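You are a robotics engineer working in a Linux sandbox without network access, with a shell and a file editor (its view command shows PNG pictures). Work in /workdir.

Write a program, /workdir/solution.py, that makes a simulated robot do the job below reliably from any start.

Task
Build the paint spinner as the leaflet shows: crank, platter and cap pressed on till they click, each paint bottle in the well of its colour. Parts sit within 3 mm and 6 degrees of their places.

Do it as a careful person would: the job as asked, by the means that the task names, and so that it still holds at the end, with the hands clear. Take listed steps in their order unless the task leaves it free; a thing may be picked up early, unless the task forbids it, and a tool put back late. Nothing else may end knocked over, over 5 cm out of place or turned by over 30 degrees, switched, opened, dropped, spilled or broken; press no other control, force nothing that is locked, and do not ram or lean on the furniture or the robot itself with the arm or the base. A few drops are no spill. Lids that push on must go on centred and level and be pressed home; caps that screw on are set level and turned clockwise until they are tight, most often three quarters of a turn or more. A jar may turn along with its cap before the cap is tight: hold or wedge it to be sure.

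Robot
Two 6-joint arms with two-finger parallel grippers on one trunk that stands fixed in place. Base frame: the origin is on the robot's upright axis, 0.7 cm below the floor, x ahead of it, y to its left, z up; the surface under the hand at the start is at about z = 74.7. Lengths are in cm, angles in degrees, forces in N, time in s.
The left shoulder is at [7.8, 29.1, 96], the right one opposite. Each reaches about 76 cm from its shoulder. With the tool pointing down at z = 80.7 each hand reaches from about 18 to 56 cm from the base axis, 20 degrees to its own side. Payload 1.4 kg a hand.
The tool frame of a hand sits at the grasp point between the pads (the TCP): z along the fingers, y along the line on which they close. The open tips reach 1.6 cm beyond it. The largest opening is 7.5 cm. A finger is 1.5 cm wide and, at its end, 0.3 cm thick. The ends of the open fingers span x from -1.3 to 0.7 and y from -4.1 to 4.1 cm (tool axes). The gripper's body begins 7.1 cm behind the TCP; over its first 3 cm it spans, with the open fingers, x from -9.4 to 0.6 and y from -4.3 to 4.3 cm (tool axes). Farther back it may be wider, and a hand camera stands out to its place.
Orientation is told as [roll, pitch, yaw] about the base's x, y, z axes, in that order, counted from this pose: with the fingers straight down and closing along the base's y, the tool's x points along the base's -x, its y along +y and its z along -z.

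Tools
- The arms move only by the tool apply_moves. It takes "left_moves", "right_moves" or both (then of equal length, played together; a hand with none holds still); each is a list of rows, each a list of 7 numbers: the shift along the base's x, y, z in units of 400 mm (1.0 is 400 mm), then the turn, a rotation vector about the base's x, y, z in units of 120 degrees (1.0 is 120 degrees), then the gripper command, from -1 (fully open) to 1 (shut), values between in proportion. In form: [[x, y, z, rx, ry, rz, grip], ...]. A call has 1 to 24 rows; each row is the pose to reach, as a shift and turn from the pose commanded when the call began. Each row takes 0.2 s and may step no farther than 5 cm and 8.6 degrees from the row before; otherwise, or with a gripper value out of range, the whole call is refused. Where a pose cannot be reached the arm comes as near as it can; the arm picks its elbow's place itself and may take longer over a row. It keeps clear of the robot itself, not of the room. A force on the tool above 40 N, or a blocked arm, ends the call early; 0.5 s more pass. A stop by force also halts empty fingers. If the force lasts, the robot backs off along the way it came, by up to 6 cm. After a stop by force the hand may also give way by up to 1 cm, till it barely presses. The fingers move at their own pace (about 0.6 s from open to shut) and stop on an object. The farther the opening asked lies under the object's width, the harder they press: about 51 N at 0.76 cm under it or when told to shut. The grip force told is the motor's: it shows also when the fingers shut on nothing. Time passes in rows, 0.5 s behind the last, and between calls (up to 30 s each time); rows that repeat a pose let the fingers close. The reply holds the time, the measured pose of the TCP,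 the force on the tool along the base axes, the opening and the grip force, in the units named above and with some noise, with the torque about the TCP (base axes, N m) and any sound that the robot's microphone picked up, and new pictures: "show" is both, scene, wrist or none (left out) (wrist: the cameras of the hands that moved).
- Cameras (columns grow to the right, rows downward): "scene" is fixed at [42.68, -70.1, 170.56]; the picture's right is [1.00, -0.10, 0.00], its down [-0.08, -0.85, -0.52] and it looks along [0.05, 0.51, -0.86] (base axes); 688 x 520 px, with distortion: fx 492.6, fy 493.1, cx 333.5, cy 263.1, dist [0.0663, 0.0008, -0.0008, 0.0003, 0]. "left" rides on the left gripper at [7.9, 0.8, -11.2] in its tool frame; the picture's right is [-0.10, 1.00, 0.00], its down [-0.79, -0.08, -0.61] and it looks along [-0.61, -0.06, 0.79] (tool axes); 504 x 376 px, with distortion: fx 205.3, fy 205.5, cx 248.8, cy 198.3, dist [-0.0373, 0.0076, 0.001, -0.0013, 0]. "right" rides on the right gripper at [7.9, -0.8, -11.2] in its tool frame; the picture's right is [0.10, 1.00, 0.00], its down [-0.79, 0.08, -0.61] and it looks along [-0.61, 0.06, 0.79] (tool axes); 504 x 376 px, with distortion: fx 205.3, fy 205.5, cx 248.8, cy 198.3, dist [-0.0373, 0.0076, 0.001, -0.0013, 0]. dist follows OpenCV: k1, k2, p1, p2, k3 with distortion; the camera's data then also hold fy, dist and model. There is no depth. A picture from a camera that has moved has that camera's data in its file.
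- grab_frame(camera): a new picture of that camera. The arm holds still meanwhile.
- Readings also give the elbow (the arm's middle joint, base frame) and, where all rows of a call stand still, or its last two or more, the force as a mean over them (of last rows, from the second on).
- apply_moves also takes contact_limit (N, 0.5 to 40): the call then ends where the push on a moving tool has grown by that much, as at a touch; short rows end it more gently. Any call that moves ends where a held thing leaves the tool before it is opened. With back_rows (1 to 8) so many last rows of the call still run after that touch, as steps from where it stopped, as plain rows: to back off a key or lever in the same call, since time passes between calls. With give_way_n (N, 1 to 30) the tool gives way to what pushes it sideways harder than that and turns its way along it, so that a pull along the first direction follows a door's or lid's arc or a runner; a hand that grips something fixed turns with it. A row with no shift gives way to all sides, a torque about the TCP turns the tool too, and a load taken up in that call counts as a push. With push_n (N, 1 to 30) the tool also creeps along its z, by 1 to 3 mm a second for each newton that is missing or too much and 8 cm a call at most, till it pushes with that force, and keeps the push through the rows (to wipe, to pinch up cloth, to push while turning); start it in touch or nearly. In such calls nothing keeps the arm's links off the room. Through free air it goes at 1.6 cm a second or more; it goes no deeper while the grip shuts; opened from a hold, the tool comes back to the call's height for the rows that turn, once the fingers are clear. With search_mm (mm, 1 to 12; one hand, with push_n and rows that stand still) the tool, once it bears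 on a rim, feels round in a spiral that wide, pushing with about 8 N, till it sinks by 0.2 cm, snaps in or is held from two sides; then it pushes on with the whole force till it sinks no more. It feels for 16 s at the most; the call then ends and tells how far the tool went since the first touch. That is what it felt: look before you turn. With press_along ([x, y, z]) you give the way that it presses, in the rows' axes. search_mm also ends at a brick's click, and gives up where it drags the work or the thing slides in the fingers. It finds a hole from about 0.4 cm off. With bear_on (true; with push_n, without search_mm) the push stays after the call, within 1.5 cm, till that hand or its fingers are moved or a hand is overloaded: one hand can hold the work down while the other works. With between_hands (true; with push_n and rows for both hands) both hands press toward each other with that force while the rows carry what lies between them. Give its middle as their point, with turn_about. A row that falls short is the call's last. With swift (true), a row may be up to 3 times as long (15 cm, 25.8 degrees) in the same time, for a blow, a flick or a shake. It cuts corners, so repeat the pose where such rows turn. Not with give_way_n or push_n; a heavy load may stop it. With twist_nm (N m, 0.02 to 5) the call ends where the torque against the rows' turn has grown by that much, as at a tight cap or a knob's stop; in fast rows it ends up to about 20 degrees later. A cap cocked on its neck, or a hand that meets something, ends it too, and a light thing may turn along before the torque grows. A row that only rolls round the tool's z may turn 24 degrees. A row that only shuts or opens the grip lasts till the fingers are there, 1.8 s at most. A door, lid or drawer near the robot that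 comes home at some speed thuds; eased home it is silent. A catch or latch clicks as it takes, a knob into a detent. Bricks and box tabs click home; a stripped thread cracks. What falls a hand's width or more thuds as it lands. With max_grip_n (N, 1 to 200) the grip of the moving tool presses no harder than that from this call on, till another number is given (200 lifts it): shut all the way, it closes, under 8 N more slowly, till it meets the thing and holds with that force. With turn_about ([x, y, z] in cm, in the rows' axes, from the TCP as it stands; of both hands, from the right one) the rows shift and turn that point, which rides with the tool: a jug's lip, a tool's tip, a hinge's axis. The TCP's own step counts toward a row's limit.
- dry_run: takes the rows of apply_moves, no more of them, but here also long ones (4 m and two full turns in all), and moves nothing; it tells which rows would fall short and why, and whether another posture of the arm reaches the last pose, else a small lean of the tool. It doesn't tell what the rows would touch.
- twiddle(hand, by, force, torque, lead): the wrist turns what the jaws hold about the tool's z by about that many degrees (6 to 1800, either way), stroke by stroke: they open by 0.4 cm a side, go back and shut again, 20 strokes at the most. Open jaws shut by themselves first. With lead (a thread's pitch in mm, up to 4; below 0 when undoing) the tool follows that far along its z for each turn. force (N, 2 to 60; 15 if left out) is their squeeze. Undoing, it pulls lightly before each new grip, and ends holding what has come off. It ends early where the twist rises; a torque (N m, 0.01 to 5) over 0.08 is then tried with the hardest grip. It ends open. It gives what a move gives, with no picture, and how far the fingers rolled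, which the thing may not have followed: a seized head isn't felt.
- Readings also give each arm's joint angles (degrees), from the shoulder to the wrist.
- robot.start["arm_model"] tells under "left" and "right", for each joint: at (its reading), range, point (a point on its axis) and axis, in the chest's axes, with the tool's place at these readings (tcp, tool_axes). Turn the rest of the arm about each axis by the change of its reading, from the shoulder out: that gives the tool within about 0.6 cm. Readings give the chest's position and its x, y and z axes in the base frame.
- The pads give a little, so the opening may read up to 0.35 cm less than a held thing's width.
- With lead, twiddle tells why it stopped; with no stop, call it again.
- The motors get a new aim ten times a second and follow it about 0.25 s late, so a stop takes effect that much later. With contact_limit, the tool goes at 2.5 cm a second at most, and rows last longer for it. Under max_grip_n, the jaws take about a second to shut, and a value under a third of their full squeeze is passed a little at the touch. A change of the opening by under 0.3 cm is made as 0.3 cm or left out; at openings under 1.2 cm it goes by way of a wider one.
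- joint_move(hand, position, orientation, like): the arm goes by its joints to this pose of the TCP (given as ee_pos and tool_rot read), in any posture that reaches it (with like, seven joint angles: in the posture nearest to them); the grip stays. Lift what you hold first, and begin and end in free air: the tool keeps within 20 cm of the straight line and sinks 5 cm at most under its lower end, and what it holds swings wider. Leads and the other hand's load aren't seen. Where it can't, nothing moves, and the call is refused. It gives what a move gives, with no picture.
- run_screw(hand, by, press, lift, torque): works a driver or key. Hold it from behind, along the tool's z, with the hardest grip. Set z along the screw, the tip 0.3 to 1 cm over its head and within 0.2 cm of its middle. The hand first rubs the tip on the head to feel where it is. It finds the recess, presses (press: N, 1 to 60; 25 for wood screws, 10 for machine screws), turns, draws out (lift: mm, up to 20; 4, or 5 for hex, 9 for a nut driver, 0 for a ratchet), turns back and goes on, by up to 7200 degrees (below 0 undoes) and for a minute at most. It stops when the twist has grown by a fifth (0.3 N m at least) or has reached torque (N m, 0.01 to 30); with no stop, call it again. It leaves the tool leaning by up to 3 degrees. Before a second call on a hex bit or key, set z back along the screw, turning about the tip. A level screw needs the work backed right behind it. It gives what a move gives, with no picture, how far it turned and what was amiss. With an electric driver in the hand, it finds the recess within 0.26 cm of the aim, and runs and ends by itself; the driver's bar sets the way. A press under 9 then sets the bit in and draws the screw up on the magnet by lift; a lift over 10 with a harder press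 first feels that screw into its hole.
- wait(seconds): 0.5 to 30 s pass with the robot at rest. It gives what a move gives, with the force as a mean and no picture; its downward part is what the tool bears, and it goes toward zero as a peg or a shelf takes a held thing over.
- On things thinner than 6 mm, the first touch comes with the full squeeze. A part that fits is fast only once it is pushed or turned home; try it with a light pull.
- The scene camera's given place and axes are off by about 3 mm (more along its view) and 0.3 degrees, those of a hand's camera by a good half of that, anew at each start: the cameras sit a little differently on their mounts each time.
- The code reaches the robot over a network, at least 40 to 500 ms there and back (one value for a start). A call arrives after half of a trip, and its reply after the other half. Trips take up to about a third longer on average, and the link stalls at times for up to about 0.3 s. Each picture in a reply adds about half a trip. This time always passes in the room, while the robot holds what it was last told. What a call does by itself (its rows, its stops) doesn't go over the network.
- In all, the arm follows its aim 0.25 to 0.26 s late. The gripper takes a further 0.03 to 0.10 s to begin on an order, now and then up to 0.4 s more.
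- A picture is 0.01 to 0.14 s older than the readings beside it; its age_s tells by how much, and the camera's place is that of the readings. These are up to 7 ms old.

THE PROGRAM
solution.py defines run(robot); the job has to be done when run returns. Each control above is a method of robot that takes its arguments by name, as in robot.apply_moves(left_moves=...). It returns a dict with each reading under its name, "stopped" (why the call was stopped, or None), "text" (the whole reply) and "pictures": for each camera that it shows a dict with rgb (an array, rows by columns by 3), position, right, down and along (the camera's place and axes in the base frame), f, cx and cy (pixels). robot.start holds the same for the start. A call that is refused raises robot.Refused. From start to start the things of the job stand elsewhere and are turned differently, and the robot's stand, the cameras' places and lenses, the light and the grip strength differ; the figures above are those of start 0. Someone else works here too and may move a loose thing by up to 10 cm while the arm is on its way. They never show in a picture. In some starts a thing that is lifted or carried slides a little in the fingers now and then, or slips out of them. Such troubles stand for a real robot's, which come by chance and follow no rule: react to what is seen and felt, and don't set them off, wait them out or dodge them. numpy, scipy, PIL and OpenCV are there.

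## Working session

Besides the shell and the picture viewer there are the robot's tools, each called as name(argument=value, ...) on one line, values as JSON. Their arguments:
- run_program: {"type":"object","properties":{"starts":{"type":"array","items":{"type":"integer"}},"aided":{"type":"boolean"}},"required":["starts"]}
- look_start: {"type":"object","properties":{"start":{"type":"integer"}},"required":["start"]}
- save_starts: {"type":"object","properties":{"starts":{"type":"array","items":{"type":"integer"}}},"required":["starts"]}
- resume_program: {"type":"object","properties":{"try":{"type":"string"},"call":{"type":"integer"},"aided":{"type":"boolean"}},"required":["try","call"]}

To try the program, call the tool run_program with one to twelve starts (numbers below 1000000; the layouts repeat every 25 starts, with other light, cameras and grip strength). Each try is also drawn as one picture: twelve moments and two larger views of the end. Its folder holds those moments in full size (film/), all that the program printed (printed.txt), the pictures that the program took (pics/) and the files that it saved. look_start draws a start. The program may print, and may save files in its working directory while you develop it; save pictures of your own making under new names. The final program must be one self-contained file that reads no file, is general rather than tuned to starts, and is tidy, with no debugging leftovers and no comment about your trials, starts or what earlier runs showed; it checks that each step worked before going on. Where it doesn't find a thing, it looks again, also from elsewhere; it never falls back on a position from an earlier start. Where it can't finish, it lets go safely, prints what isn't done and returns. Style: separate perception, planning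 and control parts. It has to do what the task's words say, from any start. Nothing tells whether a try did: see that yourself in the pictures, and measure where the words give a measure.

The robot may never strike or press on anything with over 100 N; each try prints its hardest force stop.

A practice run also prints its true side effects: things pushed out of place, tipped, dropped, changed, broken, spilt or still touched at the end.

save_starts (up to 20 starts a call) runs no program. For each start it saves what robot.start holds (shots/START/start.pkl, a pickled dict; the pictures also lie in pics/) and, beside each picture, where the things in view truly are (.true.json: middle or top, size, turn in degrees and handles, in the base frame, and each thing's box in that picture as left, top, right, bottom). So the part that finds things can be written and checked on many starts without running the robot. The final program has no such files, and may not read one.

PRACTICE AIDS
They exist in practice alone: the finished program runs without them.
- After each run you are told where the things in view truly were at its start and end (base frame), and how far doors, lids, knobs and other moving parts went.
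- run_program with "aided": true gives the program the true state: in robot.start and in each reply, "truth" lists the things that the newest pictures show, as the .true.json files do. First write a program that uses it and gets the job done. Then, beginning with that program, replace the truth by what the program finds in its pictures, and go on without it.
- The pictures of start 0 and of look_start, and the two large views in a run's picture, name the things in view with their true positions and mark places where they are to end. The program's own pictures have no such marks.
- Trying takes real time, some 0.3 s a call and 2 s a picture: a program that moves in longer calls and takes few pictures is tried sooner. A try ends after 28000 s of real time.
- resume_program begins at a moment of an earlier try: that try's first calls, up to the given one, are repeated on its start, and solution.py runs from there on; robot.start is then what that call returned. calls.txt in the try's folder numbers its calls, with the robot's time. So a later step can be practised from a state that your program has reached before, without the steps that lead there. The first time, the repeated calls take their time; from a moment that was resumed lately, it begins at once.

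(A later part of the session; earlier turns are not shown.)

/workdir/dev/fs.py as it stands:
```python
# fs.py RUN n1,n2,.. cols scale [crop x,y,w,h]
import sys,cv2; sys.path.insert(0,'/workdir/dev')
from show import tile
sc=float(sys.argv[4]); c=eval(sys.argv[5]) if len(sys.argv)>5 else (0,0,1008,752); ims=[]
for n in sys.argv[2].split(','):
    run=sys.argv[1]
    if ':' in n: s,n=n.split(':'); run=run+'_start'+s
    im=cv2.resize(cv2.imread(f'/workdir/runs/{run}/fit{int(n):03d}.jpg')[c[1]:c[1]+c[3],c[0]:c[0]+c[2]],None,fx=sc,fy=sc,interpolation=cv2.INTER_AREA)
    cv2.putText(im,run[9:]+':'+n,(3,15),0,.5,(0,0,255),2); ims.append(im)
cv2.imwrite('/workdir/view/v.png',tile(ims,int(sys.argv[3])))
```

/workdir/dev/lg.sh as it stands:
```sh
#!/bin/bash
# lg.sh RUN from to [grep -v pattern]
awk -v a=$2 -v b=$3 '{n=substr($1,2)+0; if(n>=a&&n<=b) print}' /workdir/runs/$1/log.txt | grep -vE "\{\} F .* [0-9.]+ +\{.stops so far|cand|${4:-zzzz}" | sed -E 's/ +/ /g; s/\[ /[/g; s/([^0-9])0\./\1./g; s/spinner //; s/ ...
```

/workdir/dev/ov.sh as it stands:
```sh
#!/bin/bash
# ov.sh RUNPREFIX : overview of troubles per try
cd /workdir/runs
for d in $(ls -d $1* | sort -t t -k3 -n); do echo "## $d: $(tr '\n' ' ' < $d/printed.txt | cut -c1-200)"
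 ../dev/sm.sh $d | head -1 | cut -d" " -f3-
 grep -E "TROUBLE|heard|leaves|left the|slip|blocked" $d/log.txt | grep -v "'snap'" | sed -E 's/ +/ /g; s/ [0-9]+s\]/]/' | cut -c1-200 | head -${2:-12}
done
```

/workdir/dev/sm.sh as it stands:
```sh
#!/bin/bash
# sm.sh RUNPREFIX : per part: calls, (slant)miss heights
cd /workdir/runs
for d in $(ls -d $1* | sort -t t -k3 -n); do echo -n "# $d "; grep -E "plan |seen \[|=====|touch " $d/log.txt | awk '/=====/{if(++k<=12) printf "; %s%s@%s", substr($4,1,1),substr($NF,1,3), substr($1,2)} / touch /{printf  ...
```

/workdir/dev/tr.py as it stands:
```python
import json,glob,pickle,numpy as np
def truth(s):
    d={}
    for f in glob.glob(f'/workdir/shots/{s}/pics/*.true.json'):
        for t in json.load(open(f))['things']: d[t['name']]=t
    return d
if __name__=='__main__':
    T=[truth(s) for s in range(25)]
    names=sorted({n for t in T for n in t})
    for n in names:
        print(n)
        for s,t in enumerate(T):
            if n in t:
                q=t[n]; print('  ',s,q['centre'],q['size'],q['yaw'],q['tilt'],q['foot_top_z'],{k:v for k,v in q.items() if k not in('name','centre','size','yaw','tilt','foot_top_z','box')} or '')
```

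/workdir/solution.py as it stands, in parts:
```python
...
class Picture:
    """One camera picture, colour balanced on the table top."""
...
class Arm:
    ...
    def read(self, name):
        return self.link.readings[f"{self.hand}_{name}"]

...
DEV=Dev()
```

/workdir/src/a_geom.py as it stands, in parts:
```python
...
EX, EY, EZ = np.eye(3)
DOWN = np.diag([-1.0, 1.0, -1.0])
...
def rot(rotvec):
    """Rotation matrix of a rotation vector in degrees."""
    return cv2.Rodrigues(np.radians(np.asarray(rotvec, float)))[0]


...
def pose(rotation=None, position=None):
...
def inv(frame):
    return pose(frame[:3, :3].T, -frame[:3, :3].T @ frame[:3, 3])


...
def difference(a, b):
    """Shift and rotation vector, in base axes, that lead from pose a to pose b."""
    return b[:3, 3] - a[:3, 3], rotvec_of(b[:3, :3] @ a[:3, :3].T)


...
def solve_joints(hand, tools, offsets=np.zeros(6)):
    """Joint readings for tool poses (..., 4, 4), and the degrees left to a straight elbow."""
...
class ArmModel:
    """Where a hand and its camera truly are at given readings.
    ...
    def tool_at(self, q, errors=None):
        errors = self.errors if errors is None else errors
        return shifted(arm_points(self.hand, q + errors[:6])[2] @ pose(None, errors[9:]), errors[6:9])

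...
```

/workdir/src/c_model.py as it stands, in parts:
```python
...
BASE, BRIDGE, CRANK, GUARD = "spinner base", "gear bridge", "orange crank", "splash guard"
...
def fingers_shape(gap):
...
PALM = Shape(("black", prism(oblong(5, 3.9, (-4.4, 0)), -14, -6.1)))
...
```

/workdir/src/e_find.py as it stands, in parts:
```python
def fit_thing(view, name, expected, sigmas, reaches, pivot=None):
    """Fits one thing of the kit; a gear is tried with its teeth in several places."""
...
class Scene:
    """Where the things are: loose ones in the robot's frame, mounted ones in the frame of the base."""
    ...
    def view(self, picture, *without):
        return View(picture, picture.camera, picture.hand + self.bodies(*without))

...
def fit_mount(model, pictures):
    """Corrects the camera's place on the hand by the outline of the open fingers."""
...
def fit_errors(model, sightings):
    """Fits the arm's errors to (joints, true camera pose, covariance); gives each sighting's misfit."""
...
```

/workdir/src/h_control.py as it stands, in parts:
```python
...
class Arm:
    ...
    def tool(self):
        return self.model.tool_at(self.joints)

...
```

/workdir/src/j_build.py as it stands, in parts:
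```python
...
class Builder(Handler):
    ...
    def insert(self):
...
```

View /workdir/view/v.png

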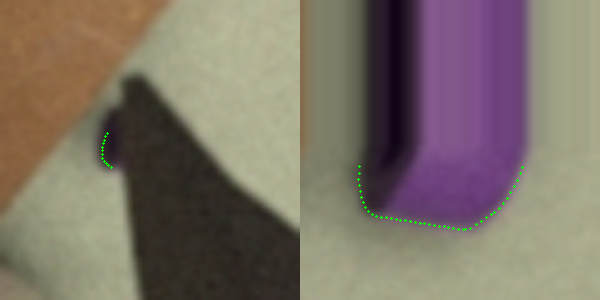

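run_program(starts=[32,40,1,3,4,8,10,11], aided=true)

```text
start 32: the program ran to its end; ended at 793 s after 463 calls; force stops 0; side effects: none; picture: runs/026_start32/film.png
truly, at the start (base frame, cm): spinner base middle [51.7, 6.2, 76.3], turned -99.0 degrees; red gear middle [65.0, -4.0, 76.6], turned 165.0 degrees; yellow gear middle [36.1, 6.3, 74.6], turned -160.0 degrees; blue gear middle [47.1, -47.2, 76.2], turned -39.0 degrees; gear bridge middle [45.0, -23.9, 76.2], turned -96.0 degrees; splash guard middle [60.1, 53.1, 76.2], turned -110.0 degrees; round card middle [42.5, 35.1, 76.4], turned -105.0 degrees; red paint bottle middle [31.5, -26.6, 78.3], turned 169.0 degrees; yellow paint bottle middle [54.6, -27.9, 78.3], turned 115.0 degrees; blue paint bottle middle [73.6, -39.0, 77.5], turned 161.0 degrees; orange crank middle [52.1, -16.5, 75.1], turned 63.0 degrees; black platter middle [61.0, 30.3, 75.9], turned -58.0 degrees; purple cap middle [36.2, 47.1, 75.1], turned -52.0 degrees; bowl board middle [50.0, 40.2, 75.3], turned -105.0 degrees; gear board middle [45.5, -24.0, 74.4], turned -96.0 degrees
truly, at the end (base frame, cm): spinner base middle [51.7, 6.2, 76.3], turned -99.0 degrees; red gear middle [55.1, 11.7, 78.7], turned 171.0 degrees; yellow gear middle [54.4, 7.2, 76.7], turned -180.0 degrees; blue gear middle [53.4, 0.4, 78.3], turned 19.0 degrees; gear bridge middle [45.4, -24.9, 76.2], turned -98.0 degrees; splash guard middle [60.1, 53.1, 76.2], turned -110.0 degrees; round card middle [42.5, 35.1, 76.4], turned -105.0 degrees; red paint bottle middle [31.5, -26.6, 78.3], turned 169.0 degrees; yellow paint bottle middle [54.6, -27.9, 78.3], turned 115.0 degrees; blue paint bottle middle [73.6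, -39.0, 77.5], turned 161.0 degrees; orange crank middle [52.3, -16.6, 75.1], turned 65.0 degrees; black platter middle [61.0, 30.3, 75.9], turned -58.0 degrees; purple cap middle [36.2, 47.1, 75.1], turned -52.0 degrees; bowl board middle [50.0, 40.2, 75.3], turned -105.0 degrees
Stopped: the base is not where it was.
Not done: gear bridge, orange crank, splash guard, black platter, round card, purple cap, blue paint bottle, yellow paint bottle, red paint bottle.

start 40: the program ran to its end; ended at 1016 s after 541 calls; force stops 0; side effects: spin crank on the floor; picture: runs/026_start40/film.png
truly, at the start (base frame, cm): spinner base middle [46.6, 5.6, 76.9], turned -93.0 degrees; red gear middle [30.8, -42.6, 75.1], turned -4.0 degrees; yellow gear middle [32.0, -25.9, 76.0], turned 45.0 degrees; blue gear middle [58.9, -15.7, 77.3], turned 86.0 degrees; gear bridge middle [41.7, -24.7, 76.8], turned -93.0 degrees; splash guard middle [58.7, 53.7, 76.9], turned 4.0 degrees; round card middle [40.8, 34.8, 76.9], turned -98.0 degrees; red paint bottle middle [71.4, -21.1, 78.1], turned 144.0 degrees; yellow paint bottle middle [49.3, -41.9, 78.1], turned 170.0 degrees; blue paint bottle middle [31.9, 2.4, 78.1], turned -102.0 degrees; orange crank middle [31.5, -12.6, 75.7], turned 40.0 degrees; black platter middle [53.7, 33.1, 76.5], turned -98.0 degrees; purple cap middle [43.5, 57.6, 75.1], turned -157.0 degrees; gear board middle [42.2, -24.7, 75.0], turned -93.0 degrees; bowl board middle [47.6, 40.7, 75.9], turned -98.0 degrees
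truly, at the end (base frame, cm): spinner base middle [46.6, 5.6, 76.9], turned -93.0 degrees; gear bridge middle [49.1, 4.7, 79.8], turned -93.0 degrees; splash guard middle [58.7, 53.7, 76.9], turned 4.0 degrees; round card middle [40.8, 34.8, 76.9], turned -98.0 degrees; yellow paint bottle middle [49.3, -41.9, 78.1], turned 170.0 degrees; blue paint bottle middle [31.9, 2.4, 78.1], turned -102.0 degrees; black platter middle [53.7, 33.1, 76.5], turned -98.0 degrees; purple cap middle [43.5, 57.6, 75.1], turned -157.0 degrees; bowl board middle [47.6, 40.7, 75.9], turned -98.0 degrees; gear board middle [42.2, -24.7, 75.0], turned -93.0 degrees
Stopped: the orange crank is not in sight.
Not done: orange crank, splash guard, black platter, round card, purple cap, blue paint bottle, yellow paint bottle, red paint bottle.

start 1: the program ran to its end; ended at 918 s after 477 calls; force stops 0; side effects: none; picture: runs/026_start1/film.png
truly, at the start (base frame, cm): spinner base middle [46.9, 1.9, 77.4], turned -86.0 degrees; red gear middle [37.9, -36.2, 78.5], turned -38.0 degrees; yellow gear middle [60.2, -23.4, 76.5], turned -12.0 degrees; blue gear middle [55.5, -36.6, 78.1], turned -88.0 degrees; gear bridge middle [46.2, -29.4, 77.3], turned -88.0 degrees; splash guard middle [54.5, 48.8, 77.5], turned -159.0 degrees; round card middle [40.3, 26.9, 77.4], turned -80.0 degrees; red paint bottle middle [37.4, -47.4, 78.6], turned 49.0 degrees; yellow paint bottle middle [49.4, -49.7, 78.6], turned 103.0 degrees; blue paint bottle middle [34.7, -12.0, 78.6], turned 100.0 degrees; orange crank middle [30.0, -29.4, 75.3], turned -2.0 degrees; black platter middle [66.9, 31.9, 76.2], turned -16.0 degrees; purple cap middle [30.6, 38.1, 76.5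], turned 11.0 degrees; gear board middle [46.7, -29.4, 75.5], turned -88.0 degrees; bowl board middle [45.0, 34.7, 76.4], turned -80.0 degrees
truly, at the end (base frame, cm): spinner base middle [46.9, 1.9, 77.4], turned -86.0 degrees; blue gear middle [49.7, -3.4, 79.4], turned -41.0 degrees; gear bridge middle [49.4, 1.3, 80.3], turned -86.0 degrees; splash guard middle [49.0, 8.1, 82.3], turned 160.0 degrees; round card middle [49.0, 8.0, 83.6], turned -57.0 degrees; red paint bottle middle [40.8, 0.5, 80.6], turned 132.0 degrees; blue paint bottle middle [41.4, -9.6, 80.6], turned 91.0 degrees; orange crank middle [49.7, -4.7, 83.2], turned -90.0 degrees; black platter middle [49.0, 8.0, 83.7], turned -41.0 degrees; purple cap middle [49.0, 8.0, 85.0], turned -84.0 degrees; bowl board middle [45.0, 34.6, 76.4], turned -80.0 degrees; gear board middle [46.7, -29.4, 75.5], turned -88.0 degrees
The paint spinner is built.

start 3: the program ran to its end; ended at 1208 s after 671 calls; force stops 0; side effects: none; picture: runs/026_start3/film.png
truly, at the start (base frame, cm): spinner base middle [45.4, 9.3, 77.4], turned -85.0 degrees; red gear middle [31.5, 2.0, 77.7], turned -6.0 degrees; yellow gear middle [56.5, -16.4, 76.5], turned 58.0 degrees; blue gear middle [51.6, -27.6, 78.1], turned -84.0 degrees; gear bridge middle [41.9, -21.0, 77.3], turned -84.0 degrees; splash guard middle [39.2, 53.5, 77.5], turned 8.0 degrees; round card middle [29.8, 33.2, 77.5], turned -82.0 degrees; red paint bottle middle [24.0, 1.7, 78.6], turned -80.0 degrees; yellow paint bottle middle [42.3, -38.7, 78.6], turned -137.0 degrees; blue paint bottle middle [64.9, -28.0, 78.6], turned 133.0 degrees; orange crank middle [27.3, -18.8, 75.8], turned -171.0 degrees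; black platter middle [42.6, 35.0, 77.0], turned -82.0 degrees; purple cap middle [59.2, 39.4, 75.7], turned 31.0 degrees; bowl board middle [34.8, 40.7, 76.4], turned -82.0 degrees; gear board middle [42.4, -21.0, 75.5], turned -84.0 degrees
truly, at the end (base frame, cm): spinner base middle [45.4, 9.3, 77.4], turned -85.0 degrees; yellow gear middle [47.7, 10.9, 77.8], turned 95.0 degrees; blue gear middle [48.4, 4.0, 79.4], turned -42.0 degrees; gear bridge middle [48.0, 8.6, 80.3], turned -85.0 degrees; splash guard middle [46.2, 15.3, 82.9], turned -41.0 degrees; round card middle [29.8, 33.2, 77.5], turned -82.0 degrees; red paint bottle middle [24.0, 1.7, 78.6], turned -80.0 degrees; yellow paint bottle middle [42.3, -38.7, 78.6], turned -137.0 degrees; blue paint bottle middle [64.9, -28.0, 78.6], turned 133.0 degrees; orange crank middle [48.4, 2.7, 83.2], turned -88.0 degrees; black platter middle [47.4, 15.4, 83.7], turned -105.0 degrees; purple cap middle [59.2, 39.4, 75.7], turned 31.0 degrees; bowl board middle [34.8, 40.7, 76.4], turned -82.0 degrees
Stopped: the round card is not on its seat.
Not done: round card, purple cap, blue paint bottle, yellow paint bottle, red paint bottle.

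start 4: the program ran to its end; ended at 798 s after 486 calls; force stops 0; side effects: none; picture: runs/026_start4/film.png
truly, at the start (base frame, cm): spinner base middle [50.3, -4.4, 76.9], turned -91.0 degrees; red gear middle [30.0, -29.7, 77.1], turned -55.0 degrees; yellow gear middle [63.1, -28.1, 76.0], turned 172.0 degrees; blue gear middle [62.7, -44.9, 77.5], turned -17.0 degrees; gear bridge middle [48.7, -33.8, 76.7], turned -90.0 degrees; splash guard middle [60.0, 37.1, 76.9], turned -79.0 degrees; round card middle [42.3, 21.7, 76.9], turned -88.0 degrees; red paint bottle middle [52.5, -60.4, 78.0], turned 68.0 degrees; yellow paint bottle middle [55.9, -24.6, 78.8], turned 139.0 degrees; blue paint bottle middle [40.1, -55.2, 78.0], turned -129.0 degrees; orange crank middle [52.4, -50.7, 74.8], turned -33.0 degrees; black platter middle [55.3, 22.3, 76.4], turned -88.0 degrees; purple cap middle [42.7, 34.0, 76.0], turned -61.0 degrees; bowl board middle [48.0, 28.8, 75.8], turned -88.0 degrees; gear board middle [49.2, -33.8, 75.0], turned -90.0 degrees
truly, at the end (base frame, cm): spinner base middle [50.3, -4.4, 76.9], turned -91.0 degrees; blue gear middle [52.8, -9.9, 78.8], turned 64.0 degrees; gear bridge middle [52.8, -5.3, 79.7], turned -91.0 degrees; splash guard middle [52.8, 1.6, 81.7], turned -122.0 degrees; round card middle [52.8, 1.6, 83.1], turned -169.0 degrees; red paint bottle middle [44.1, -5.4, 80.0], turned 162.0 degrees; yellow paint bottle middle [44.1, -10.4, 80.0], turned -179.0 degrees; blue paint bottle middle [43.9, -15.4, 80.0], turned -67.0 degrees; orange crank middle [52.7, -11.3, 82.6], turned -91.0 degrees; black platter middle [52.9, 1.5, 83.1], turned -113.0 degrees; purple cap middle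 [52.9, 1.5, 84.5], turned 100.0 degrees; gear board middle [49.2, -33.8, 75.0], turned -90.0 degrees
The paint spinner is built.

start 8: the program ran to its end; ended at 1054 s after 575 calls; force stops 0; side effects: none; picture: runs/026_start8/film.png
truly, at the start (base frame, cm): spinner base middle [51.9, 13.3, 77.3], turned -86.0 degrees; red gear middle [39.2, -4.8, 78.4], turned 170.0 degrees; yellow gear middle [55.5, -16.5, 76.4], turned -92.0 degrees; blue gear middle [69.3, -21.5, 77.2], turned -105.0 degrees; gear bridge middle [45.9, -17.7, 77.2], turned -92.0 degrees; splash guard middle [58.2, 55.9, 77.4], turned -19.0 degrees; round card middle [45.0, 38.7, 77.3], turned -87.0 degrees; red paint bottle middle [37.6, 12.4, 78.5], turned -97.0 degrees; yellow paint bottle middle [35.2, -18.4, 79.3], turned 118.0 degrees; blue paint bottle middle [31.9, 5.2, 78.5], turned 101.0 degrees; orange crank middle [34.6, -37.7, 75.3], turned -173.0 degrees; black platter middle [58.0, 39.4, 76.9], turned -87.0 degrees; purple cap middle [39.7, 63.6, 75.6], turned 132.0 degrees; bowl board middle [50.6, 45.8, 76.3], turned -87.0 degrees; gear board middle [46.4, -17.7, 75.4], turned -92.0 degrees
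truly, at the end (base frame, cm): spinner base middle [51.9, 13.3, 77.3], turned -86.0 degrees; yellow gear middle [54.3, 14.9, 77.7], turned -108.0 degrees; blue gear middle [54.7, 8.0, 79.3], turned -54.0 degrees; gear bridge middle [54.4, 12.7, 80.2], turned -86.0 degrees; splash guard middle [53.9, 19.5, 82.2], turned -29.0 degrees; round card middle [53.9, 19.4, 83.5], turned -100.0 degrees; red paint bottle middle [45.7, 11.9, 80.5], turned 155.0 degrees; yellow paint bottle middle [46.1, 6.8, 80.5], turned 156.0 degrees; blue paint bottle middle [46.4, 1.9, 80.5], turned 106.0 degrees; orange crank middle [54.8, 6.7, 83.1], turned -87.0 degrees; black platter middle [53.9, 19.4, 83.6], turned -106.0 degrees; purple cap middle [53.9, 19.4, 84.9], turned 79.0 degrees; bowl board middle [50.6, 45.8, 76.3], turned -87.0 degrees
The paint spinner is built.

start 10: the program ran to its end; ended at 81 s after 60 calls; force stops 0; side effects: none; picture: runs/026_start10/film.png
truly, at the start (base frame, cm): spinner base middle [51.5, -2.8, 76.6], turned -91.0 degrees; red gear middle [37.4, -6.1, 76.9], turned 62.0 degrees; yellow gear middle [56.0, -32.8, 75.7], turned -89.0 degrees; blue gear middle [68.9, -36.0, 76.5], turned -25.0 degrees; gear bridge middle [46.5, -34.5, 76.5], turned -89.0 degrees; splash guard middle [57.9, 42.0, 76.6], turned -41.0 degrees; round card middle [38.3, 22.9, 76.6], turned -86.0 degrees; red paint bottle middle [27.9, -39.8, 75.0], turned -91.0 degrees; yellow paint bottle middle [44.8, -55.1, 77.8], turned 72.0 degrees; blue paint bottle middle [29.6, -17.2, 77.8], turned -109.0 degrees; orange crank middle [36.9, -32.7, 75.4], turned -108.0 degrees; black platter middle [51.2, 23.9, 76.2], turned -86.0 degrees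; purple cap middle [39.2, 32.0, 75.7], turned -114.0 degrees; gear board middle [47.0, -34.5, 74.7], turned -89.0 degrees; bowl board middle [43.7, 30.1, 75.6], turned -86.0 degrees
truly, at the end (base frame, cm): spinner base middle [51.5, -2.8, 76.6], turned -91.0 degrees; red gear middle [37.4, -6.1, 76.9], turned 62.0 degrees; yellow gear middle [56.0, -32.8, 75.7], turned -89.0 degrees; blue gear middle [68.9, -36.0, 76.5], turned -25.0 degrees; gear bridge middle [46.5, -34.5, 76.5], turned -89.0 degrees; splash guard middle [57.9, 42.0, 76.6], turned -41.0 degrees; round card middle [38.3, 22.9, 76.6], turned -86.0 degrees; red paint bottle middle [27.9, -39.8, 75.0], turned -91.0 degrees; yellow paint bottle middle [44.8, -55.1, 77.8], turned 72.0 degrees; blue paint bottle middle [29.6, -17.2, 77.8], turned -109.0 degrees; orange crank middle [36.9, -32.7, 75.4], turned -108.0 degrees; black platter middle [51.2, 23.9, 76.2], turned -86.0 degrees; purple cap middle [39.2, 32.0, 75.7], turned -114.0 degrees; gear board middle [47.0, -34.5, 74.7], turned -89.0 degrees
Stopped: the left arm's views of the base do not agree.
Not done: red gear, yellow gear, blue gear, gear bridge, orange crank, splash guard, black platter, round card, purple cap, blue paint bottle, yellow paint bottle, red paint bottle.

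start 11: the program ran to its end; ended at 1007 s after 590 calls; force stops 0; side effects: none; picture: runs/026_start11/film.png
truly, at the start (base frame, cm): spinner base middle [52.9, 5.7, 76.8], turned -91.0 degrees; red gear middle [56.6, -13.3, 77.9], turned 44.0 degrees; yellow gear middle [59.3, -30.7, 75.9], turned 148.0 degrees; blue gear middle [41.6, -47.3, 76.7], turned 148.0 degrees; gear bridge middle [47.1, -25.0, 76.7], turned -94.0 degrees; splash guard middle [65.9, 49.3, 76.8], turned -9.0 degrees; round card middle [46.8, 30.7, 76.9], turned -99.0 degrees; red paint bottle middle [57.5, -22.4, 78.8], turned -164.0 degrees; yellow paint bottle middle [39.2, -29.9, 78.8], turned 9.0 degrees; blue paint bottle middle [29.6, -25.0, 78.0], turned -117.0 degrees; orange crank middle [29.7, -39.2, 74.8], turned 134.0 degrees; black platter middle [42.8, 45.3, 76.4], turned -32.0 degrees; purple cap middle [37.4, 17.0, 75.1], turned -101.0 degrees; gear board middle [47.6, -25.0, 74.9], turned -94.0 degrees
truly, at the end (base frame, cm): spinner base middle [52.9, 5.7, 76.8], turned -91.0 degrees; yellow gear middle [55.4, 7.2, 77.2], turned -166.0 degrees; blue gear middle [55.3, 0.2, 78.8], turned -143.0 degrees; gear bridge middle [55.3, 4.9, 79.7], turned -91.0 degrees; splash guard middle [65.9, 49.3, 76.8], turned -9.0 degrees; round card middle [46.8, 30.7, 76.9], turned -99.0 degrees; red paint bottle middle [57.5, -22.4, 78.8], turned -164.0 degrees; blue paint bottle middle [29.6, -25.0, 78.0], turned -117.0 degrees; black platter middle [42.8, 45.3, 76.4], turned -32.0 degrees; purple cap middle [37.4, 17.0, 75.1], turned -101.0 degrees
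Stopped: the orange crank is not in sight.
Not done: orange crank, splash guard, black platter, round card, purple cap, blue paint bottle, yellow paint bottle, red paint bottle.
```

```bash
cd /workdir; dev/ov.sh 026 6
```

```text
## 026_start1: The paint spinner is built. 
; rgea@46; ygea@73; bgea@102; gbri@128; ocra@153 v t; sgua@235; bpla@266 t; rcar@306 t; pcap@348; bbot@375; ybot@402; rbot@430
## 026_start3: Stopped: the round card is not on its seat. Not done: round card, purple cap, blue paint bottle, yellow paint bottle, red paint bottle. 
; rgea@46; ygea@72; bgea@98; gbri@124; ocra@155 v t; sgua@247; bpla@273; rcar@301
[319] TROUBLE the round card is not seen in the hand
[348] TROUBLE the round card is not seen in the hand
[377] TROUBLE the round card is not seen in the hand
[427] TROUBLE the round card is not on its seat
[483] TROUBLE the round card is not on its seat
[518] TROUBLE the round card is not seen in the hand
## 026_start4: The paint spinner is built. 
; rgea@46 0.8; ygea@73; bgea@103; gbri@129; ocra@157 v t; sgua@239; bpla@269; rcar@297 t t; pcap@368; bbot@395; ybot@423; rbot@449
## 026_start8: The paint spinner is built. 
; rgea@46; ygea@76; bgea@105; gbri@133; ocra@255 t; sgua@335; bpla@365; rcar@395 t t t; pcap@468; bbot@495; ybot@521; rbot@544
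[165] TROUBLE the base is not where it was
[208] TROUBLE the base is not where it was
## 026_start10: Stopped: the left arm's views of the base do not agree. Not done: red gear, yellow gear, blue gear, gear bridge, orange crank, splash guard, black platter, round card, purple cap, blue paint bottle, y

## 026_start11: Stopped: the orange crank is not in sight. Not done: orange crank, splash guard, black platter, round card, purple cap, blue paint bottle, yellow paint bottle, red paint bottle. 
; rgea@46 2.0 1.9; ygea@78; bgea@104; gbri@127; ocra@152 v
[215] TROUBLE the orange crank is not on its seat
[313] TROUBLE the orange crank is not in sight
[359] TROUBLE the orange crank is not in sight
[405] TROUBLE the orange crank is not in sight
[451] TROUBLE the orange crank is not in sight
[497] TROUBLE the orange crank is not in sight
## 026_start32: Stopped: the base is not where it was. Not done: gear bridge, orange crank, splash guard, black platter, round card, purple cap, blue paint bottle, yellow paint bottle, red paint bottle. 
; rgea@46 1.4 0.8; ygea@90; bgea@114; gbri@141
[169] TROUBLE the base is not where it was
[204] TROUBLE the base is not where it was
[240] TROUBLE the base is not where it was
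[276] TROUBLE the base is not where it was
[312] TROUBLE the base is not where it was
[347] TROUBLE the base is not where it was
## 026_start40: Stopped: the orange crank is not in sight. Not done: orange crank, splash guard, black platter, round card, purple cap, blue paint bottle, yellow paint bottle, red paint bottle. 
; rgea@63 v 1.6; ygea@109; bgea@132; gbri@155; ocra@181 v
[217] . r 24 [13.39 25.08 17.25] {} F [0.5, 0.1, -1.6] gap 0.00 38.70 row 9 (right hand): the held thing left the tool; the commanded pose is now the measured o {'heard': 'thud'}
[217] TROUBLE the orange crank slipped out of the hand
[218] . r 3 [0. 0. 0.] {} F [-0.3, 0.1, -0.3] gap 1.19 0.10 {'heard': 'thud, thud, thud, thud'}
[264] TROUBLE the orange crank is not in sight
[310] TROUBLE the orange crank is not in sight
[356] TROUBLE the orange crank is not in sight
```

```bash
cd /workdir && dev/lg.sh 026_start10 0 32 "zzz" 150 | head -16; echo; dev/lg.sh 026_start32 141 160 "held0|held3|held.05|push_n" 150 | head -16; echo;  dev/lg.sh 026_start11 180 222 "held3|held.05" 150 | grep -v "lost orange" | head -40
```

```text
[7] fit#1 calib base .87 370 err [-1.78 1.82 -1.18] tilt 5.6/0 yaw -.1
[9] fit#2 calib base .85 493 err [-2.09 2.02 1.38] tilt .2/0 yaw .3
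[11] fit#3 calib base .76 394 err [-1.43 1.73 1.07] tilt .3/0 yaw .5
[13] fit#4 calib base .85 432 err [-2.63 1.82 1.44] tilt .3/0 yaw .0
[15] fit#5 calib base .78 339 err [-1.62 2.27 1.07] tilt .1/0 yaw .4
[17] fit#6 calib base .76 319 err [-2.9 1.72 1.6 ] tilt .7/0 yaw .1
[17] mount [-.07 .02 .35] .52 [7.89 .67 -11.64]
[21] fit#7 calib base .86 380 err [-1.82 1.95 -.85] tilt 5.7/0 yaw .1
[23] fit#8 calib base .87 489 err [-2.19 1.8 1.3 ] tilt .3/0 yaw .2
[25] fit#9 calib base .82 427 err [-1.67 1.84 1.08] tilt .3/0 yaw .3
[27] fit#10 calib base .86 429 err [-2.55 2. 1.49] tilt .3/0 yaw .2
[29] fit#11 calib base .77 320 err [-1.91 2.37 1.03] tilt .4/0 yaw .2
[31] fit#12 calib base .75 330 err [-3.01 1.53 1.66] tilt .8/0 yaw -.2
[31] mount [-. . .] .53 [7.89 .67 -11.64]

[141] fit#55 base base .93 398 err [-.36 -.69 .89] tilt .0/0 yaw -.6
[141] fit#56 track blue gear .89 160 err [-.4 -.67 .65] tilt .2/0 yaw -.9
[141] ON BASE [-.09 .07 -.09] .27 159.26 T [-.04 .07 . ] tilt 0 yaw 118
[141] ===== gear bridge
[141] plan gear bridge right 2.93 slant 45.82 [-4. 46. 98. 39. 46. 91.] [-1. . .28] 6.76 None
[144] fit#57 track gear bridge 1.00 144 err [-1.14 -.59 .38] tilt 1.8/0 yaw -.7
[144] plan gear bridge right 1.38 slant 45.10 [-3. 45. 100. 37. 45. 89.] [-1. . .28] 6.76 None
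[151] . r 3 [. . .] {'max_grip_n': 200} F [2.4, .2, .7] gap 4.92 55.10 
[155] fit#60 base base .00 0 err [-.36 -.69 .81] tilt .0/0 yaw -.6
[155] fit#61 base base .00 0 err [-.36 -.69 .81] tilt .0/0 yaw -.6
[159] fit#64 base base .00 1 err [-.36 -.69 .81] tilt .0/0 yaw -.6
[159] fit#65 base base .00 1 err [-.36 -.69 .81] tilt .0/0 yaw -.6

[180] . r 3 [. . .] {'max_grip_n': 200} F [.8, 1.7, .2] gap 1.54 50.80 
[182] fit#82 held.8 orange crank 1.00 92 err [-.13 -.26 .66] tilt 90.1/89 yaw -.3
[182] held change [.17 .02 -.09] [.36 2.77 1.37]
[185] fit#83 held.05 orange crank .80 92 err [.14 -.16 .27] tilt .6/1 yaw 1.1
[185] fit#84 held.8 orange crank .84 96 err [.13 -.17 .24] tilt 3.8/1 yaw 2.4
[185] fit#86 base base .94 271 err [.02 -.13 .51] tilt .2/0 yaw -.1
[187] fit#87 held.05 orange crank .83 92 err [.16 -.26 .34] tilt .3/1 yaw 1.8
[187] fit#88 held.8 orange crank .86 96 err [.23 -.23 .34] tilt .9/1 yaw .6
[187] fit#90 base base .89 329 err [.08 -.29 .47] tilt .3/0 yaw -.1
[189] hover [.03 .05 1.91]
[190] . r 4 [. . .] {'push_n': 3} F [1.0, .0, .5] gap 1.54 50.40 
[191] . r 5 [. . .] {'push_n': 3} F [-3.3, -2.4, 4.8] gap 1.54 51.10 
[192] . r 4 [. . .] {'push_n': 3} F [-3.3, -1.8, 4.6] gap 1.54 50.90 
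[193] fit#91 held.05 orange crank .95 93 err [.19 -.3 .24] tilt .9/1 yaw 1.8
[193] fit#92 base base .91 386 err [.03 -.3 .43] tilt .1/0 yaw -.2
[193] seen [-.18 .32 .11] T [-1.23 -.65 .15] tilt 1 yaw -147
[197] fit#93 base base .91 152 err [.04 -.15 .66] tilt .1/0 yaw -.4
[197] fit#94 track orange crank .94 101 err [.25 -.17 .41] tilt 1.4/0 yaw -3.3
[197] ON BASE [. .09 .07] 1.54 -150.88 T [-1.13 -.84 .15] tilt 0 yaw -148
[200] fit#95 base base .93 378 err [.11 -.28 .52] tilt .3/0 yaw .0
[200] fit#96 track orange crank 1.00 61 err [.13 -.28 .41] tilt 1.3/0 yaw -.3
[200] ON BASE [-.03 -.08 .18] 1.21 -148.34 T [-1.13 -.84 .15] tilt 0 yaw -148
[201] . l 3 [. . .] {'max_grip_n': 200} F [.2, .7, 1.0] gap .00 35.40 
[207] fit#97 base base .94 324 err [.1 -.44 .77] tilt .4/0 yaw .1
[207] fit#98 track orange crank 1.00 97 err [.17 -.52 .54] tilt 8.6/9 yaw 1.3
[207] ON BASE [-.07 .02 .58] 8.64 -26.85 T [1.37 -.7 .05] tilt 9 yaw -28
[209] fit#99 base base .92 382 err [.24 -.29 .72] tilt .5/0 yaw .1
[209] fit#100 track orange crank 1.00 98 err [.34 -.4 .47] tilt 9.0/9 yaw 1.4
[209] ON BASE [-.04 .03 .54] 9.15 -26.77 T [1.37 -.7 .05] tilt 9 yaw -28
[211] fit#101 base base .93 243 err [.07 -.36 .66] tilt .3/0 yaw -.1
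[211] fit#102 track orange crank 1.00 90 err [.27 -.46 .3 ] tilt 9.3/9 yaw .5
[211] ON BASE [-.1 .11 .51] 8.99 -27.36 T [1.37 -.7 .05] tilt 9 yaw -28
[213] fit#103 base base .96 354 err [.21 -.24 .44] tilt .3/0 yaw -.1
[213] fit#104 track orange crank .99 96 err [.22 -.14 .4 ] tilt 7.3/9 yaw .5
[213] ON BASE [-.18 -.03 .72] 7.59 -27.41 T [1.37 -.7 .05] tilt 9 yaw -28
[215] fit#105 base base .94 318 err [.07 -.38 .72] tilt .2/0 yaw -.0
[215] fit#106 track orange crank 1.00 95 err [.22 -.51 .41] tilt 9.0/9 yaw .9
[215] ON BASE [-.05 .05 .53] 8.80 -27.07 T [1.37 -.7 .05] tilt 9 yaw -28
[215] TROUBLE the orange crank is not on its seat
[222] plan orange crank right 3.87 slant 56.18 [17. 52. 85. -7. 33. 22.] [2.92 . 3.3 ] 3.20 None
```

```bash
cd /workdir && python3 dev/fs.py 026 32:60,3:$(grep -B1 -m1 "TROUBLE" runs/026_start3/log.txt | grep -o "fit#[0-9]*" | cut -c5- | awk '{print $1-1}'),11:98,10:6 2 0.55; dev/lg.sh 026_start11 222 270 "held3|held.05|base base|lost" 150 | head -14;  echo; dev/lg.sh 026_start40 200 218 "held3" 250 | head -14; echo; dev/lg.sh 026_start3 301 320 "bowl" 150
```

```text
[222] plan orange crank right 3.87 slant 56.18 [17. 52. 85. -7. 33. 22.] [2.92 . 3.3 ] 3.20 None
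[239] plan orange crank right 7.24 slant 52.96 [14. 59. 70. 12. 41. 34.] [2.92 . 3.3 ] 3.20 None
[247] plan orange crank right 5.23 slant 52.84 [15. 60. 71. 4. 34. 25.] [2.92 . 3.3 ] 3.20 None
[255] plan orange crank right 9.00 slant 50.14 [17. 54. 80. 2. 29. 17.] [2.92 . 3.3 ] 3.20 None
[263] plan orange crank right 11.57 slant 50.61 [16. 57. 73. 9. 35. 25.] [2.92 . 3.3 ] 2.40 None
[265] fit#115 track bowl board .73 45 err [.07 -.01 .34] tilt .3/0 yaw .1
[265] plan orange crank left 4.55 slant 35.94 [14. 56. 73. 18. -21. -38.] [2.92 . 3.3 ] 3.20 None

[200] . r 4 [. . .] {'push_n': 2} F [-.6, -.2, 1.7] gap 1.94 51.40 
[201] . r 4 [. . .] {'push_n': 2} F [-4.9, .5, 9.1] gap 1.94 51.20 
[202] . r 4 [. . .] {'push_n': 2} F [.0, -.2, 8.1] gap 1.94 50.90 
[204] plan orange crank right 2.18 slant 29.78 [-32. 38. 120. 33. 27. -55.] [2.92 . 3.3 ] 3.20 None
[207] fit#73 track orange crank .95 106 err [.51 .36 -.28] tilt 89.2/89 yaw .8
[207] fit#74 track gear board 1.00 168 err [.36 .54 -.28] tilt 1.1/0 yaw 1.4
[207] plan orange crank right 2.43 slant 29.52 [-30. 40. 117. 38. 24. -56.] [2.92 . 3.3 ] 3.20 None
[214] . r 3 [. . .] {'max_grip_n': 200} F [-.3, -.2, 2.6] gap 1.58 51.10 
[216] fit#75 held.8 orange crank .96 97 err [.64 .37 -.08] tilt 91.4/89 yaw 1.2
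[216] held change [.2 .03 .01] [-3.01 2.48 .13]
[217] . r 24 [13.39 25.08 17.25] {} F [.5, .1, -1.6] gap .00 38.70 row 9 (right hand): the held thing left the tool; the commanded pose is now the measured o {'heard': 'thud'}
[217] TROUBLE the orange crank slipped out of the hand
[218] . r 3 [. . .] {} F [-.3, .1, -.3] gap 1.19 .10 {'heard': 'thud, thud, thud, thud'}

[301] fit#132 base base .94 315 err [-.27 -.56 .72] tilt .2/0 yaw -.5
[301] ===== round card
[301] plan round card right 11.33 slant 74.44 [68. 64. 98. -59. 23. 97.] [4.2 . .07] 5.45 None
[306] fit#133 track round card .96 144 err [-. -.28 1.38] tilt 1.3/0 yaw .0
[306] plan round card right 9.45 slant 74.28 [69. 63. 98. -59. 15. 98.] [4.2 . .07] 5.45 None
[309] . r 7 [-. -.01 -4.56] {'contact_limit': 10} F [-.1, -2.4, 2.3] gap 5.48 .00 {'right hand out of reach, approached as far as the arm can': "row 5
[311] . r 5 [.05 -.01 -1.78] {} F [-.1, -.7, .7] gap 5.48 .20 {'right hand out of reach, approached as far as the arm can': "row 2 (row 2: the arm wou
[312] . r 5 [.07 -.01 -1.84] {} F [.5, -1.5, 1.6] gap 5.48 .00 {'right hand out of reach, approached as far as the arm can': "row 2 (row 2: the arm wo
[313] . r 6 [.31 2.67 -2.57] {'contact_limit': 10} F [.6, -1.4, 1.8] gap 5.48 .00 {'right hand out of reach, approached as far as the arm can': "row 2
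[315] . r 6 [.33 2.69 -2.7 ] {} F [.2, -2.7, 1.7] gap 5.48 .00 {'right hand out of reach, approached as far as the arm can': "row 1 (row 1: the arm wo
[316] . r 6 [.32 2.69 -2.7 ] {} F [.0, -2.6, 2.6] gap 5.48 .00 {'right hand out of reach, approached as far as the arm can': "row 2 (row 2: the arm wo
[317] . r 3 [. . .] {'max_grip_n': 200} F [-.2, -2.1, 1.0] gap .00 39.80 
[319] fit#135 held.8 round card .13 125 err [-.11 -1.07 3.49] tilt 23.7/0 yaw -.0
[319] fit#136 held3.0 round card .42 89 err [-.32 -.02 6.01] tilt 15.8/0 yaw .0
[319] TROUBLE the round card is not seen in the hand
```

View /workdir/view/v.png

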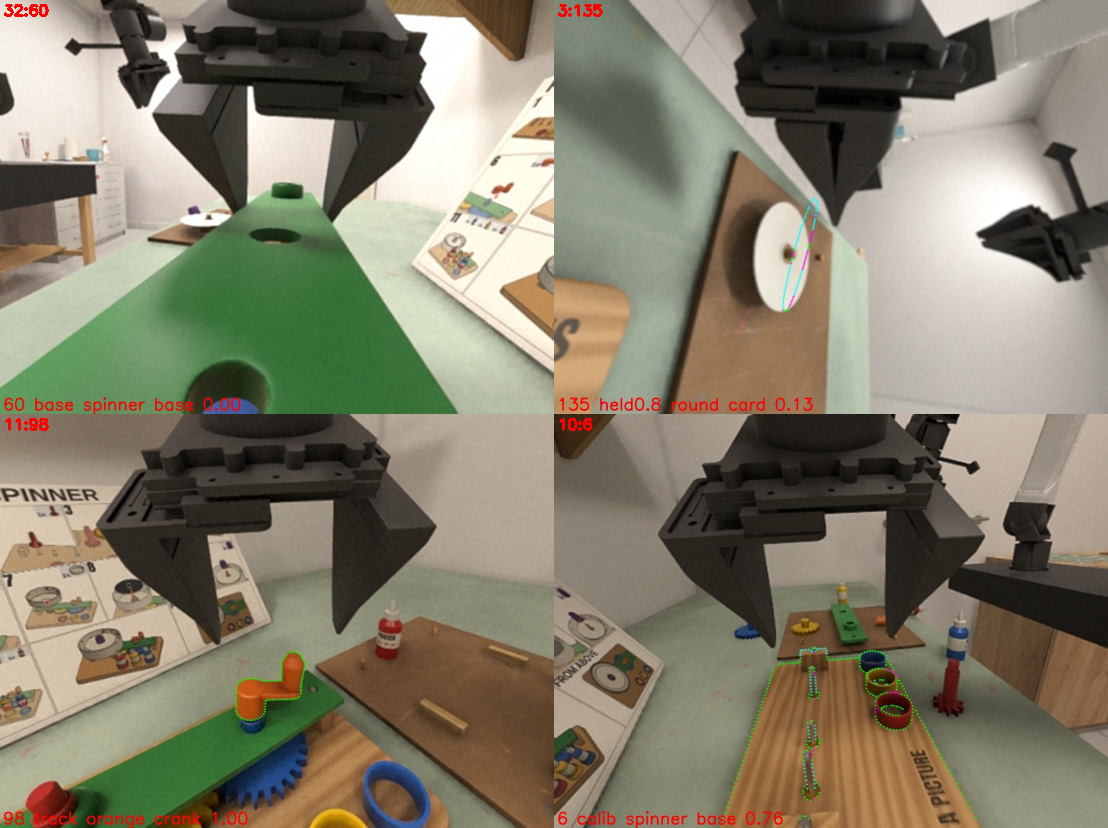

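```bash
cd /workdir && grep -h "out of reach, appr" runs/026_start3/log.txt | head -1 | cut -c100-420; grep -c "out of reach, appr" runs/02[56]*/log.txt | tr '\n' ' '; echo; sed -n '215,219p' runs/026_start40/calls.txt | cut -c1-250; python3 - <<'EOF'
import json,glob
for f in sorted(glob.glob('/workdir/runs/026_start40/pics/2[12]*.json'))[:4]: print(f[-16:],json.load(open(f)).get('position'))
EOF
grep -E "plan orange" runs/026_start40/log.txt | cut -c1-170 | head -3
cat > dev/cal.py <<'EOF'
import os; os.environ['OPENBLAS_NUM_THREADS']='1'
import sys,json,glob; os.chdir('/tmp')
exec(open('/workdir/solution.py').read()); DEV.quiet=True
def load(run,hand,a,b):
    tints=[]; out=[]
    for f in sorted(glob.glob(f'/workdir/runs/{run}/pics/*_{hand}.json')):
        n=int(os.path.basename(f)[:3])
        if a<=n<=b:
            d=json.load(open(f)); d['rgb']=cv2.imread(f[:-4]+'png')[:,:,::-1]; out.append((n,Picture(d,tints)))
    return out
if __name__=='__main__':
    print(json.load(open(sorted(glob.glob(f'/workdir/runs/{sys.argv[1]}/pics/*_left.json'))[2])).keys(), [n for n,_ in load(sys.argv[1],'left',0,20)])
EOF
python3 dev/cal.py 026_start10; head -8 runs/026_start10/calls.txt | cut -c1-200
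```

```text
ight hand out of reach, approached as far as the arm can': "row 5 (row 5: the arm would meet the robot's body; short by 0.8 cm and 0.0 degrees)"}
runs/025_start0/log.txt:0 runs/025_start13/log.txt:0 runs/025_start15/log.txt:0 runs/025_start20/log.txt:0 runs/025_start7/log.txt:0 runs/025_start9/log.txt:0 runs/026_start1/log.txt:0 runs/026_start10/log.txt:0 runs/026_start11/log.txt:0 runs/026_start3/log.txt:62 runs/026_start32/log.txt:0 runs/026_start4/log.txt:0 runs/026_start40/log.txt:0 runs/026_start8/log.txt:0 
215 415.5 s apply_moves
216 415.8 s grab_frame
217 418.3 s apply_moves
218 419.8 s apply_moves
219 422.0 s apply_moves
s/210_right.json [49.51, -6.24, 85.88]
s/214_right.json [49.66, -6.22, 90.63]
s/218_right.json [42.36, -20.76, 88.19]
s/220_right.json [21.72, -18.87, 91.69]
[181 333s] plan orange crank right 4.91 slant 30.07 [ 25.  32. 117.  36.  30. 107.] [2.92 0.   3.3 ] 3.20 None
[184 361s] plan orange crank right 4.88 slant 8.18 [ 39.  21. 131.  14.   2.   1.] [0.   0.   0.98] 3.57 [ 32.67 -29.7   75.62]
[186 365s] plan orange crank right 3.88 slant 9.19 [ 40.  21. 131.  13.   0.   1.] [0.   0.   0.98] 3.57 [ 32.67 -29.7   75.62]
dict_keys(['position', 'right', 'down', 'along', 'f', 'cx', 'cy', 'fy', 'dist', 'model', 'age_s']) [0, 1, 6, 8, 11, 13, 15, 18, 20]
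1 0.1 s grab_frame
2 0.2 s grab_frame
3 4.0 s apply_moves
4 6.1 s apply_moves
5 6.2 s grab_frame
6 8.6 s apply_moves
7 8.7 s grab_frame
8 11.7 s apply_moves
```

```bash
cd /workdir && cat > /tmp/t.py <<'EOF'
import sys; sys.path.insert(0,'/workdir/dev')
from cal import *
from tr import truth
s=pickle.load(open('/workdir/shots/10/start.pkl','rb'))
R=pose(Rotation.from_euler('xyz',s['left_tool_rot'],degrees=True).as_matrix()@DOWN,s['left_ee_pos'])
mount=inv(R)@Picture(s['pictures']['left'],[]).told
m=ArmModel('left',mount); P=[p for n,p in load('026_start10','left',8,24)][:6]
t=truth(10)[BASE]; B=pose(rot(EZ*t['yaw']),[*t['centre'][:2],t['foot_top_z'][0]])
sc=Scene(); S=[]
for p in P:
    q=solve_joints('left',p.told@inv(mount))[0]; tool=m.tool_at(q); p.camera=tool@mount; p.hand=[(fingers_shape(7.5),tool),(PALM,tool)]
    v=sc.view(p); f=fit_thing(v,BASE,B,(2,2,2,5,5,5),(40,30,20,12,7,4,3,2),pose(None,tool[:3,3]))
    cam=B@inv(f.place)@v.camera; S.append((q,cam,f.covariance)); print(q.round(),round(f.support,2),*difference(p.told,cam),fit_errors(m,S),m.errors)
fit_mount(m,P); print(fit_errors(m,S),m.errors)
for k in range(3): print(fit_errors(m,S),m.errors)
for q,cam,c in S: print(*difference(m.tool_at(q)@m.mount,cam),np.sqrt(np.diag(c)))
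EOF
python3 /tmp/t.py; python3 - <<'EOF'
import cv2,numpy as np,glob
a=cv2.imread('/workdir/runs/026_start11/film.png'); print(a.shape, sorted(glob.glob('/workdir/runs/026_start11/film/*'))[-3:])
EOF
```

```text
[-36.  44.  49.  72.   0.   1.] 0.87 [-0.67 -0.6  -0.49] [-2.43 -5.08 -0.06] [1.19] [ 0.11 -0.42 -0.73 -4.61  1.16 -0.52 -2.06 -0.05 -0.42  0.   -0.   -0.  ]
[-39.  54.  47.  71.  20.  55.] 0.85 [-0.62 -0.84 -0.31] [-2.43 -4.76 -0.29] [0.62 0.55] [ 0.16 -0.19 -0.78 -4.51  0.95 -0.61 -1.91 -0.14 -0.27  0.06  0.01 -0.04]
[-51.  26. 104.  17.  24.  29.] 0.75 [-1.35 -1.1   0.2 ] [-3.2  -4.39 -0.07] [1.49 1.19 2.73] [ 0.35  0.79  0.64 -7.01  0.93 -0.91 -2.39  0.05  0.93  0.04 -0.13 -0.22]
[-35.  55.  42.  68.  -1.   0.] 0.85 [-0.23 -0.6  -0.61] [-2.19 -4.97 -0.06] [1.49 0.94 3.54 3.71] [ 0.41  0.99  0.55 -7.08  0.91 -0.9  -2.34 -0.04  0.97  0.04 -0.04 -0.28]
[-24.  30.  93.  32. -19. -28.] 0.78 [-0.96 -0.53  0.3 ] [-1.2  -5.91 -0.2 ] [2.49 1.09 2.97 4.86 3.21] [ 0.71  0.48  1.65 -7.71  0.78 -1.21 -2.6  -0.31  1.24 -0.06 -0.11 -0.06]
[-25.  59.  38.  73. -32. -60.] 0.76 [ 0.53 -0.38 -0.04] [-1.24 -5.52 -0.06] [2.59 1.5  3.24 3.45 5.36 5.58] [ 0.43  1.05  1.7  -8.23  0.92 -0.92 -2.34 -0.19  1.62  0.11  0.   -0.19]
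[2.74 1.74 2.93 3.27 5.79 5.  ] [ 0.41  1.07  1.59 -8.11  0.93 -0.91 -2.28 -0.23  1.41  0.01  0.05 -0.03]
[2.74 1.74 2.93 3.27 5.79 5.  ] [ 0.41  1.07  1.59 -8.11  0.93 -0.91 -2.28 -0.23  1.41  0.01  0.05 -0.03]
[2.74 1.74 2.93 3.27 5.79 5.  ] [ 0.41  1.07  1.59 -8.11  0.93 -0.91 -2.28 -0.23  1.41  0.01  0.05 -0.03]
[2.74 1.74 2.93 3.27 5.79 5.  ] [ 0.41  1.07  1.59 -8.11  0.93 -0.91 -2.28 -0.23  1.41  0.01  0.05 -0.03]
[-0.21  0.24  0.  ] [-0.15  0.01  0.11] [0.07 0.07 0.05 0.18 0.18 0.1 ]
[0.09 0.14 0.06] [-0.08 -0.04 -0.04] [0.03 0.03 0.02 0.09 0.12 0.07]
[-0.15 -0.09 -0.08] [ 0.   -0.24 -0.34] [0.04 0.06 0.03 0.11 0.12 0.15]
[ 0.32  0.11 -0.06] [0.01 0.18 0.1 ] [0.04 0.04 0.03 0.13 0.15 0.1 ]
[-0.36 -0.35  0.17] [-0.01 -0.15 -0.27] [0.04 0.03 0.05 0.15 0.16 0.09]
[ 0.5  -0.04 -0.13] [0.25 0.32 0.08] [0.04 0.03 0.03 0.1  0.14 0.08]
(1000, 1280, 3) ['/workdir/runs/026_start11/film/09_875s.png', '/workdir/runs/026_start11/film/10_953s.png', '/workdir/runs/026_start11/film/11_1007s.png']
```

```bash
cd /workdir && python3 - <<'EOF'
import cv2,numpy as np,glob
a=cv2.imread('/workdir/runs/026_start40/fit075.jpg')[200:560,300:720]
f=sorted(glob.glob('/workdir/runs/026_start11/film/*'))[-1]; b=cv2.imread(f); print(b.shape)
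s=sorted(glob.glob('/workdir/runs/026_start11/pics/*scene.png')); c=cv2.imread(s[-1])
fs=sorted(glob.glob('/workdir/runs/026_start11/fit*.jpg')); d=cv2.imread(fs[-1]); print(fs[-1])
r=lambda im: cv2.resize(im,(int(im.shape[1]*360/im.shape[0]),360),interpolation=cv2.INTER_AREA)
cv2.imwrite('view/v.png',np.hstack([a,r(c),r(d)]))
EOF
dev/lg.sh 026_start11 222 275 "base base" 130 | head -12
```

```text
(400, 640, 3)
/workdir/runs/026_start11/fit116.jpg
[222] plan orange crank right 3.87 slant 56.18 [17. 52. 85. -7. 33. 22.] [2.92 . 3.3 ] 3.20 None
[225] fit#107 lost orange crank .00 96 err [7.16 -4.34 -3.72] tilt 6.2/9 yaw -81.7
[233] fit#108 lost orange crank .00 49 err [7.56 -4.39 -7.27] tilt 98.8/9 yaw -124.8
[239] plan orange crank right 7.24 slant 52.96 [14. 59. 70. 12. 41. 34.] [2.92 . 3.3 ] 3.20 None
[241] fit#109 lost orange crank .00 93 err [7.83 -4.92 -4.82] tilt 3.4/9 yaw -70.8
[247] plan orange crank right 5.23 slant 52.84 [15. 60. 71. 4. 34. 25.] [2.92 . 3.3 ] 3.20 None
[249] fit#110 lost orange crank .00 91 err [9.8 -5.03 -5.55] tilt 3.1/9 yaw -66.0
[255] plan orange crank right 9.00 slant 50.14 [17. 54. 80. 2. 29. 17.] [2.92 . 3.3 ] 3.20 None
[257] fit#111 lost orange crank .00 72 err [6.75 -4.86 -4.9 ] tilt 5.3/9 yaw -72.0
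[263] plan orange crank right 11.57 slant 50.61 [16. 57. 73. 9. 35. 25.] [2.92 . 3.3 ] 2.40 None
[265] fit#112 lost orange crank .00 79 err [7.02 -3.78 -4.85] tilt 4.5/9 yaw -63.3
[265] fit#113 lost splash guard .22 27 err [.03 -.07 -. ] tilt 9.0/6 yaw -.0
```

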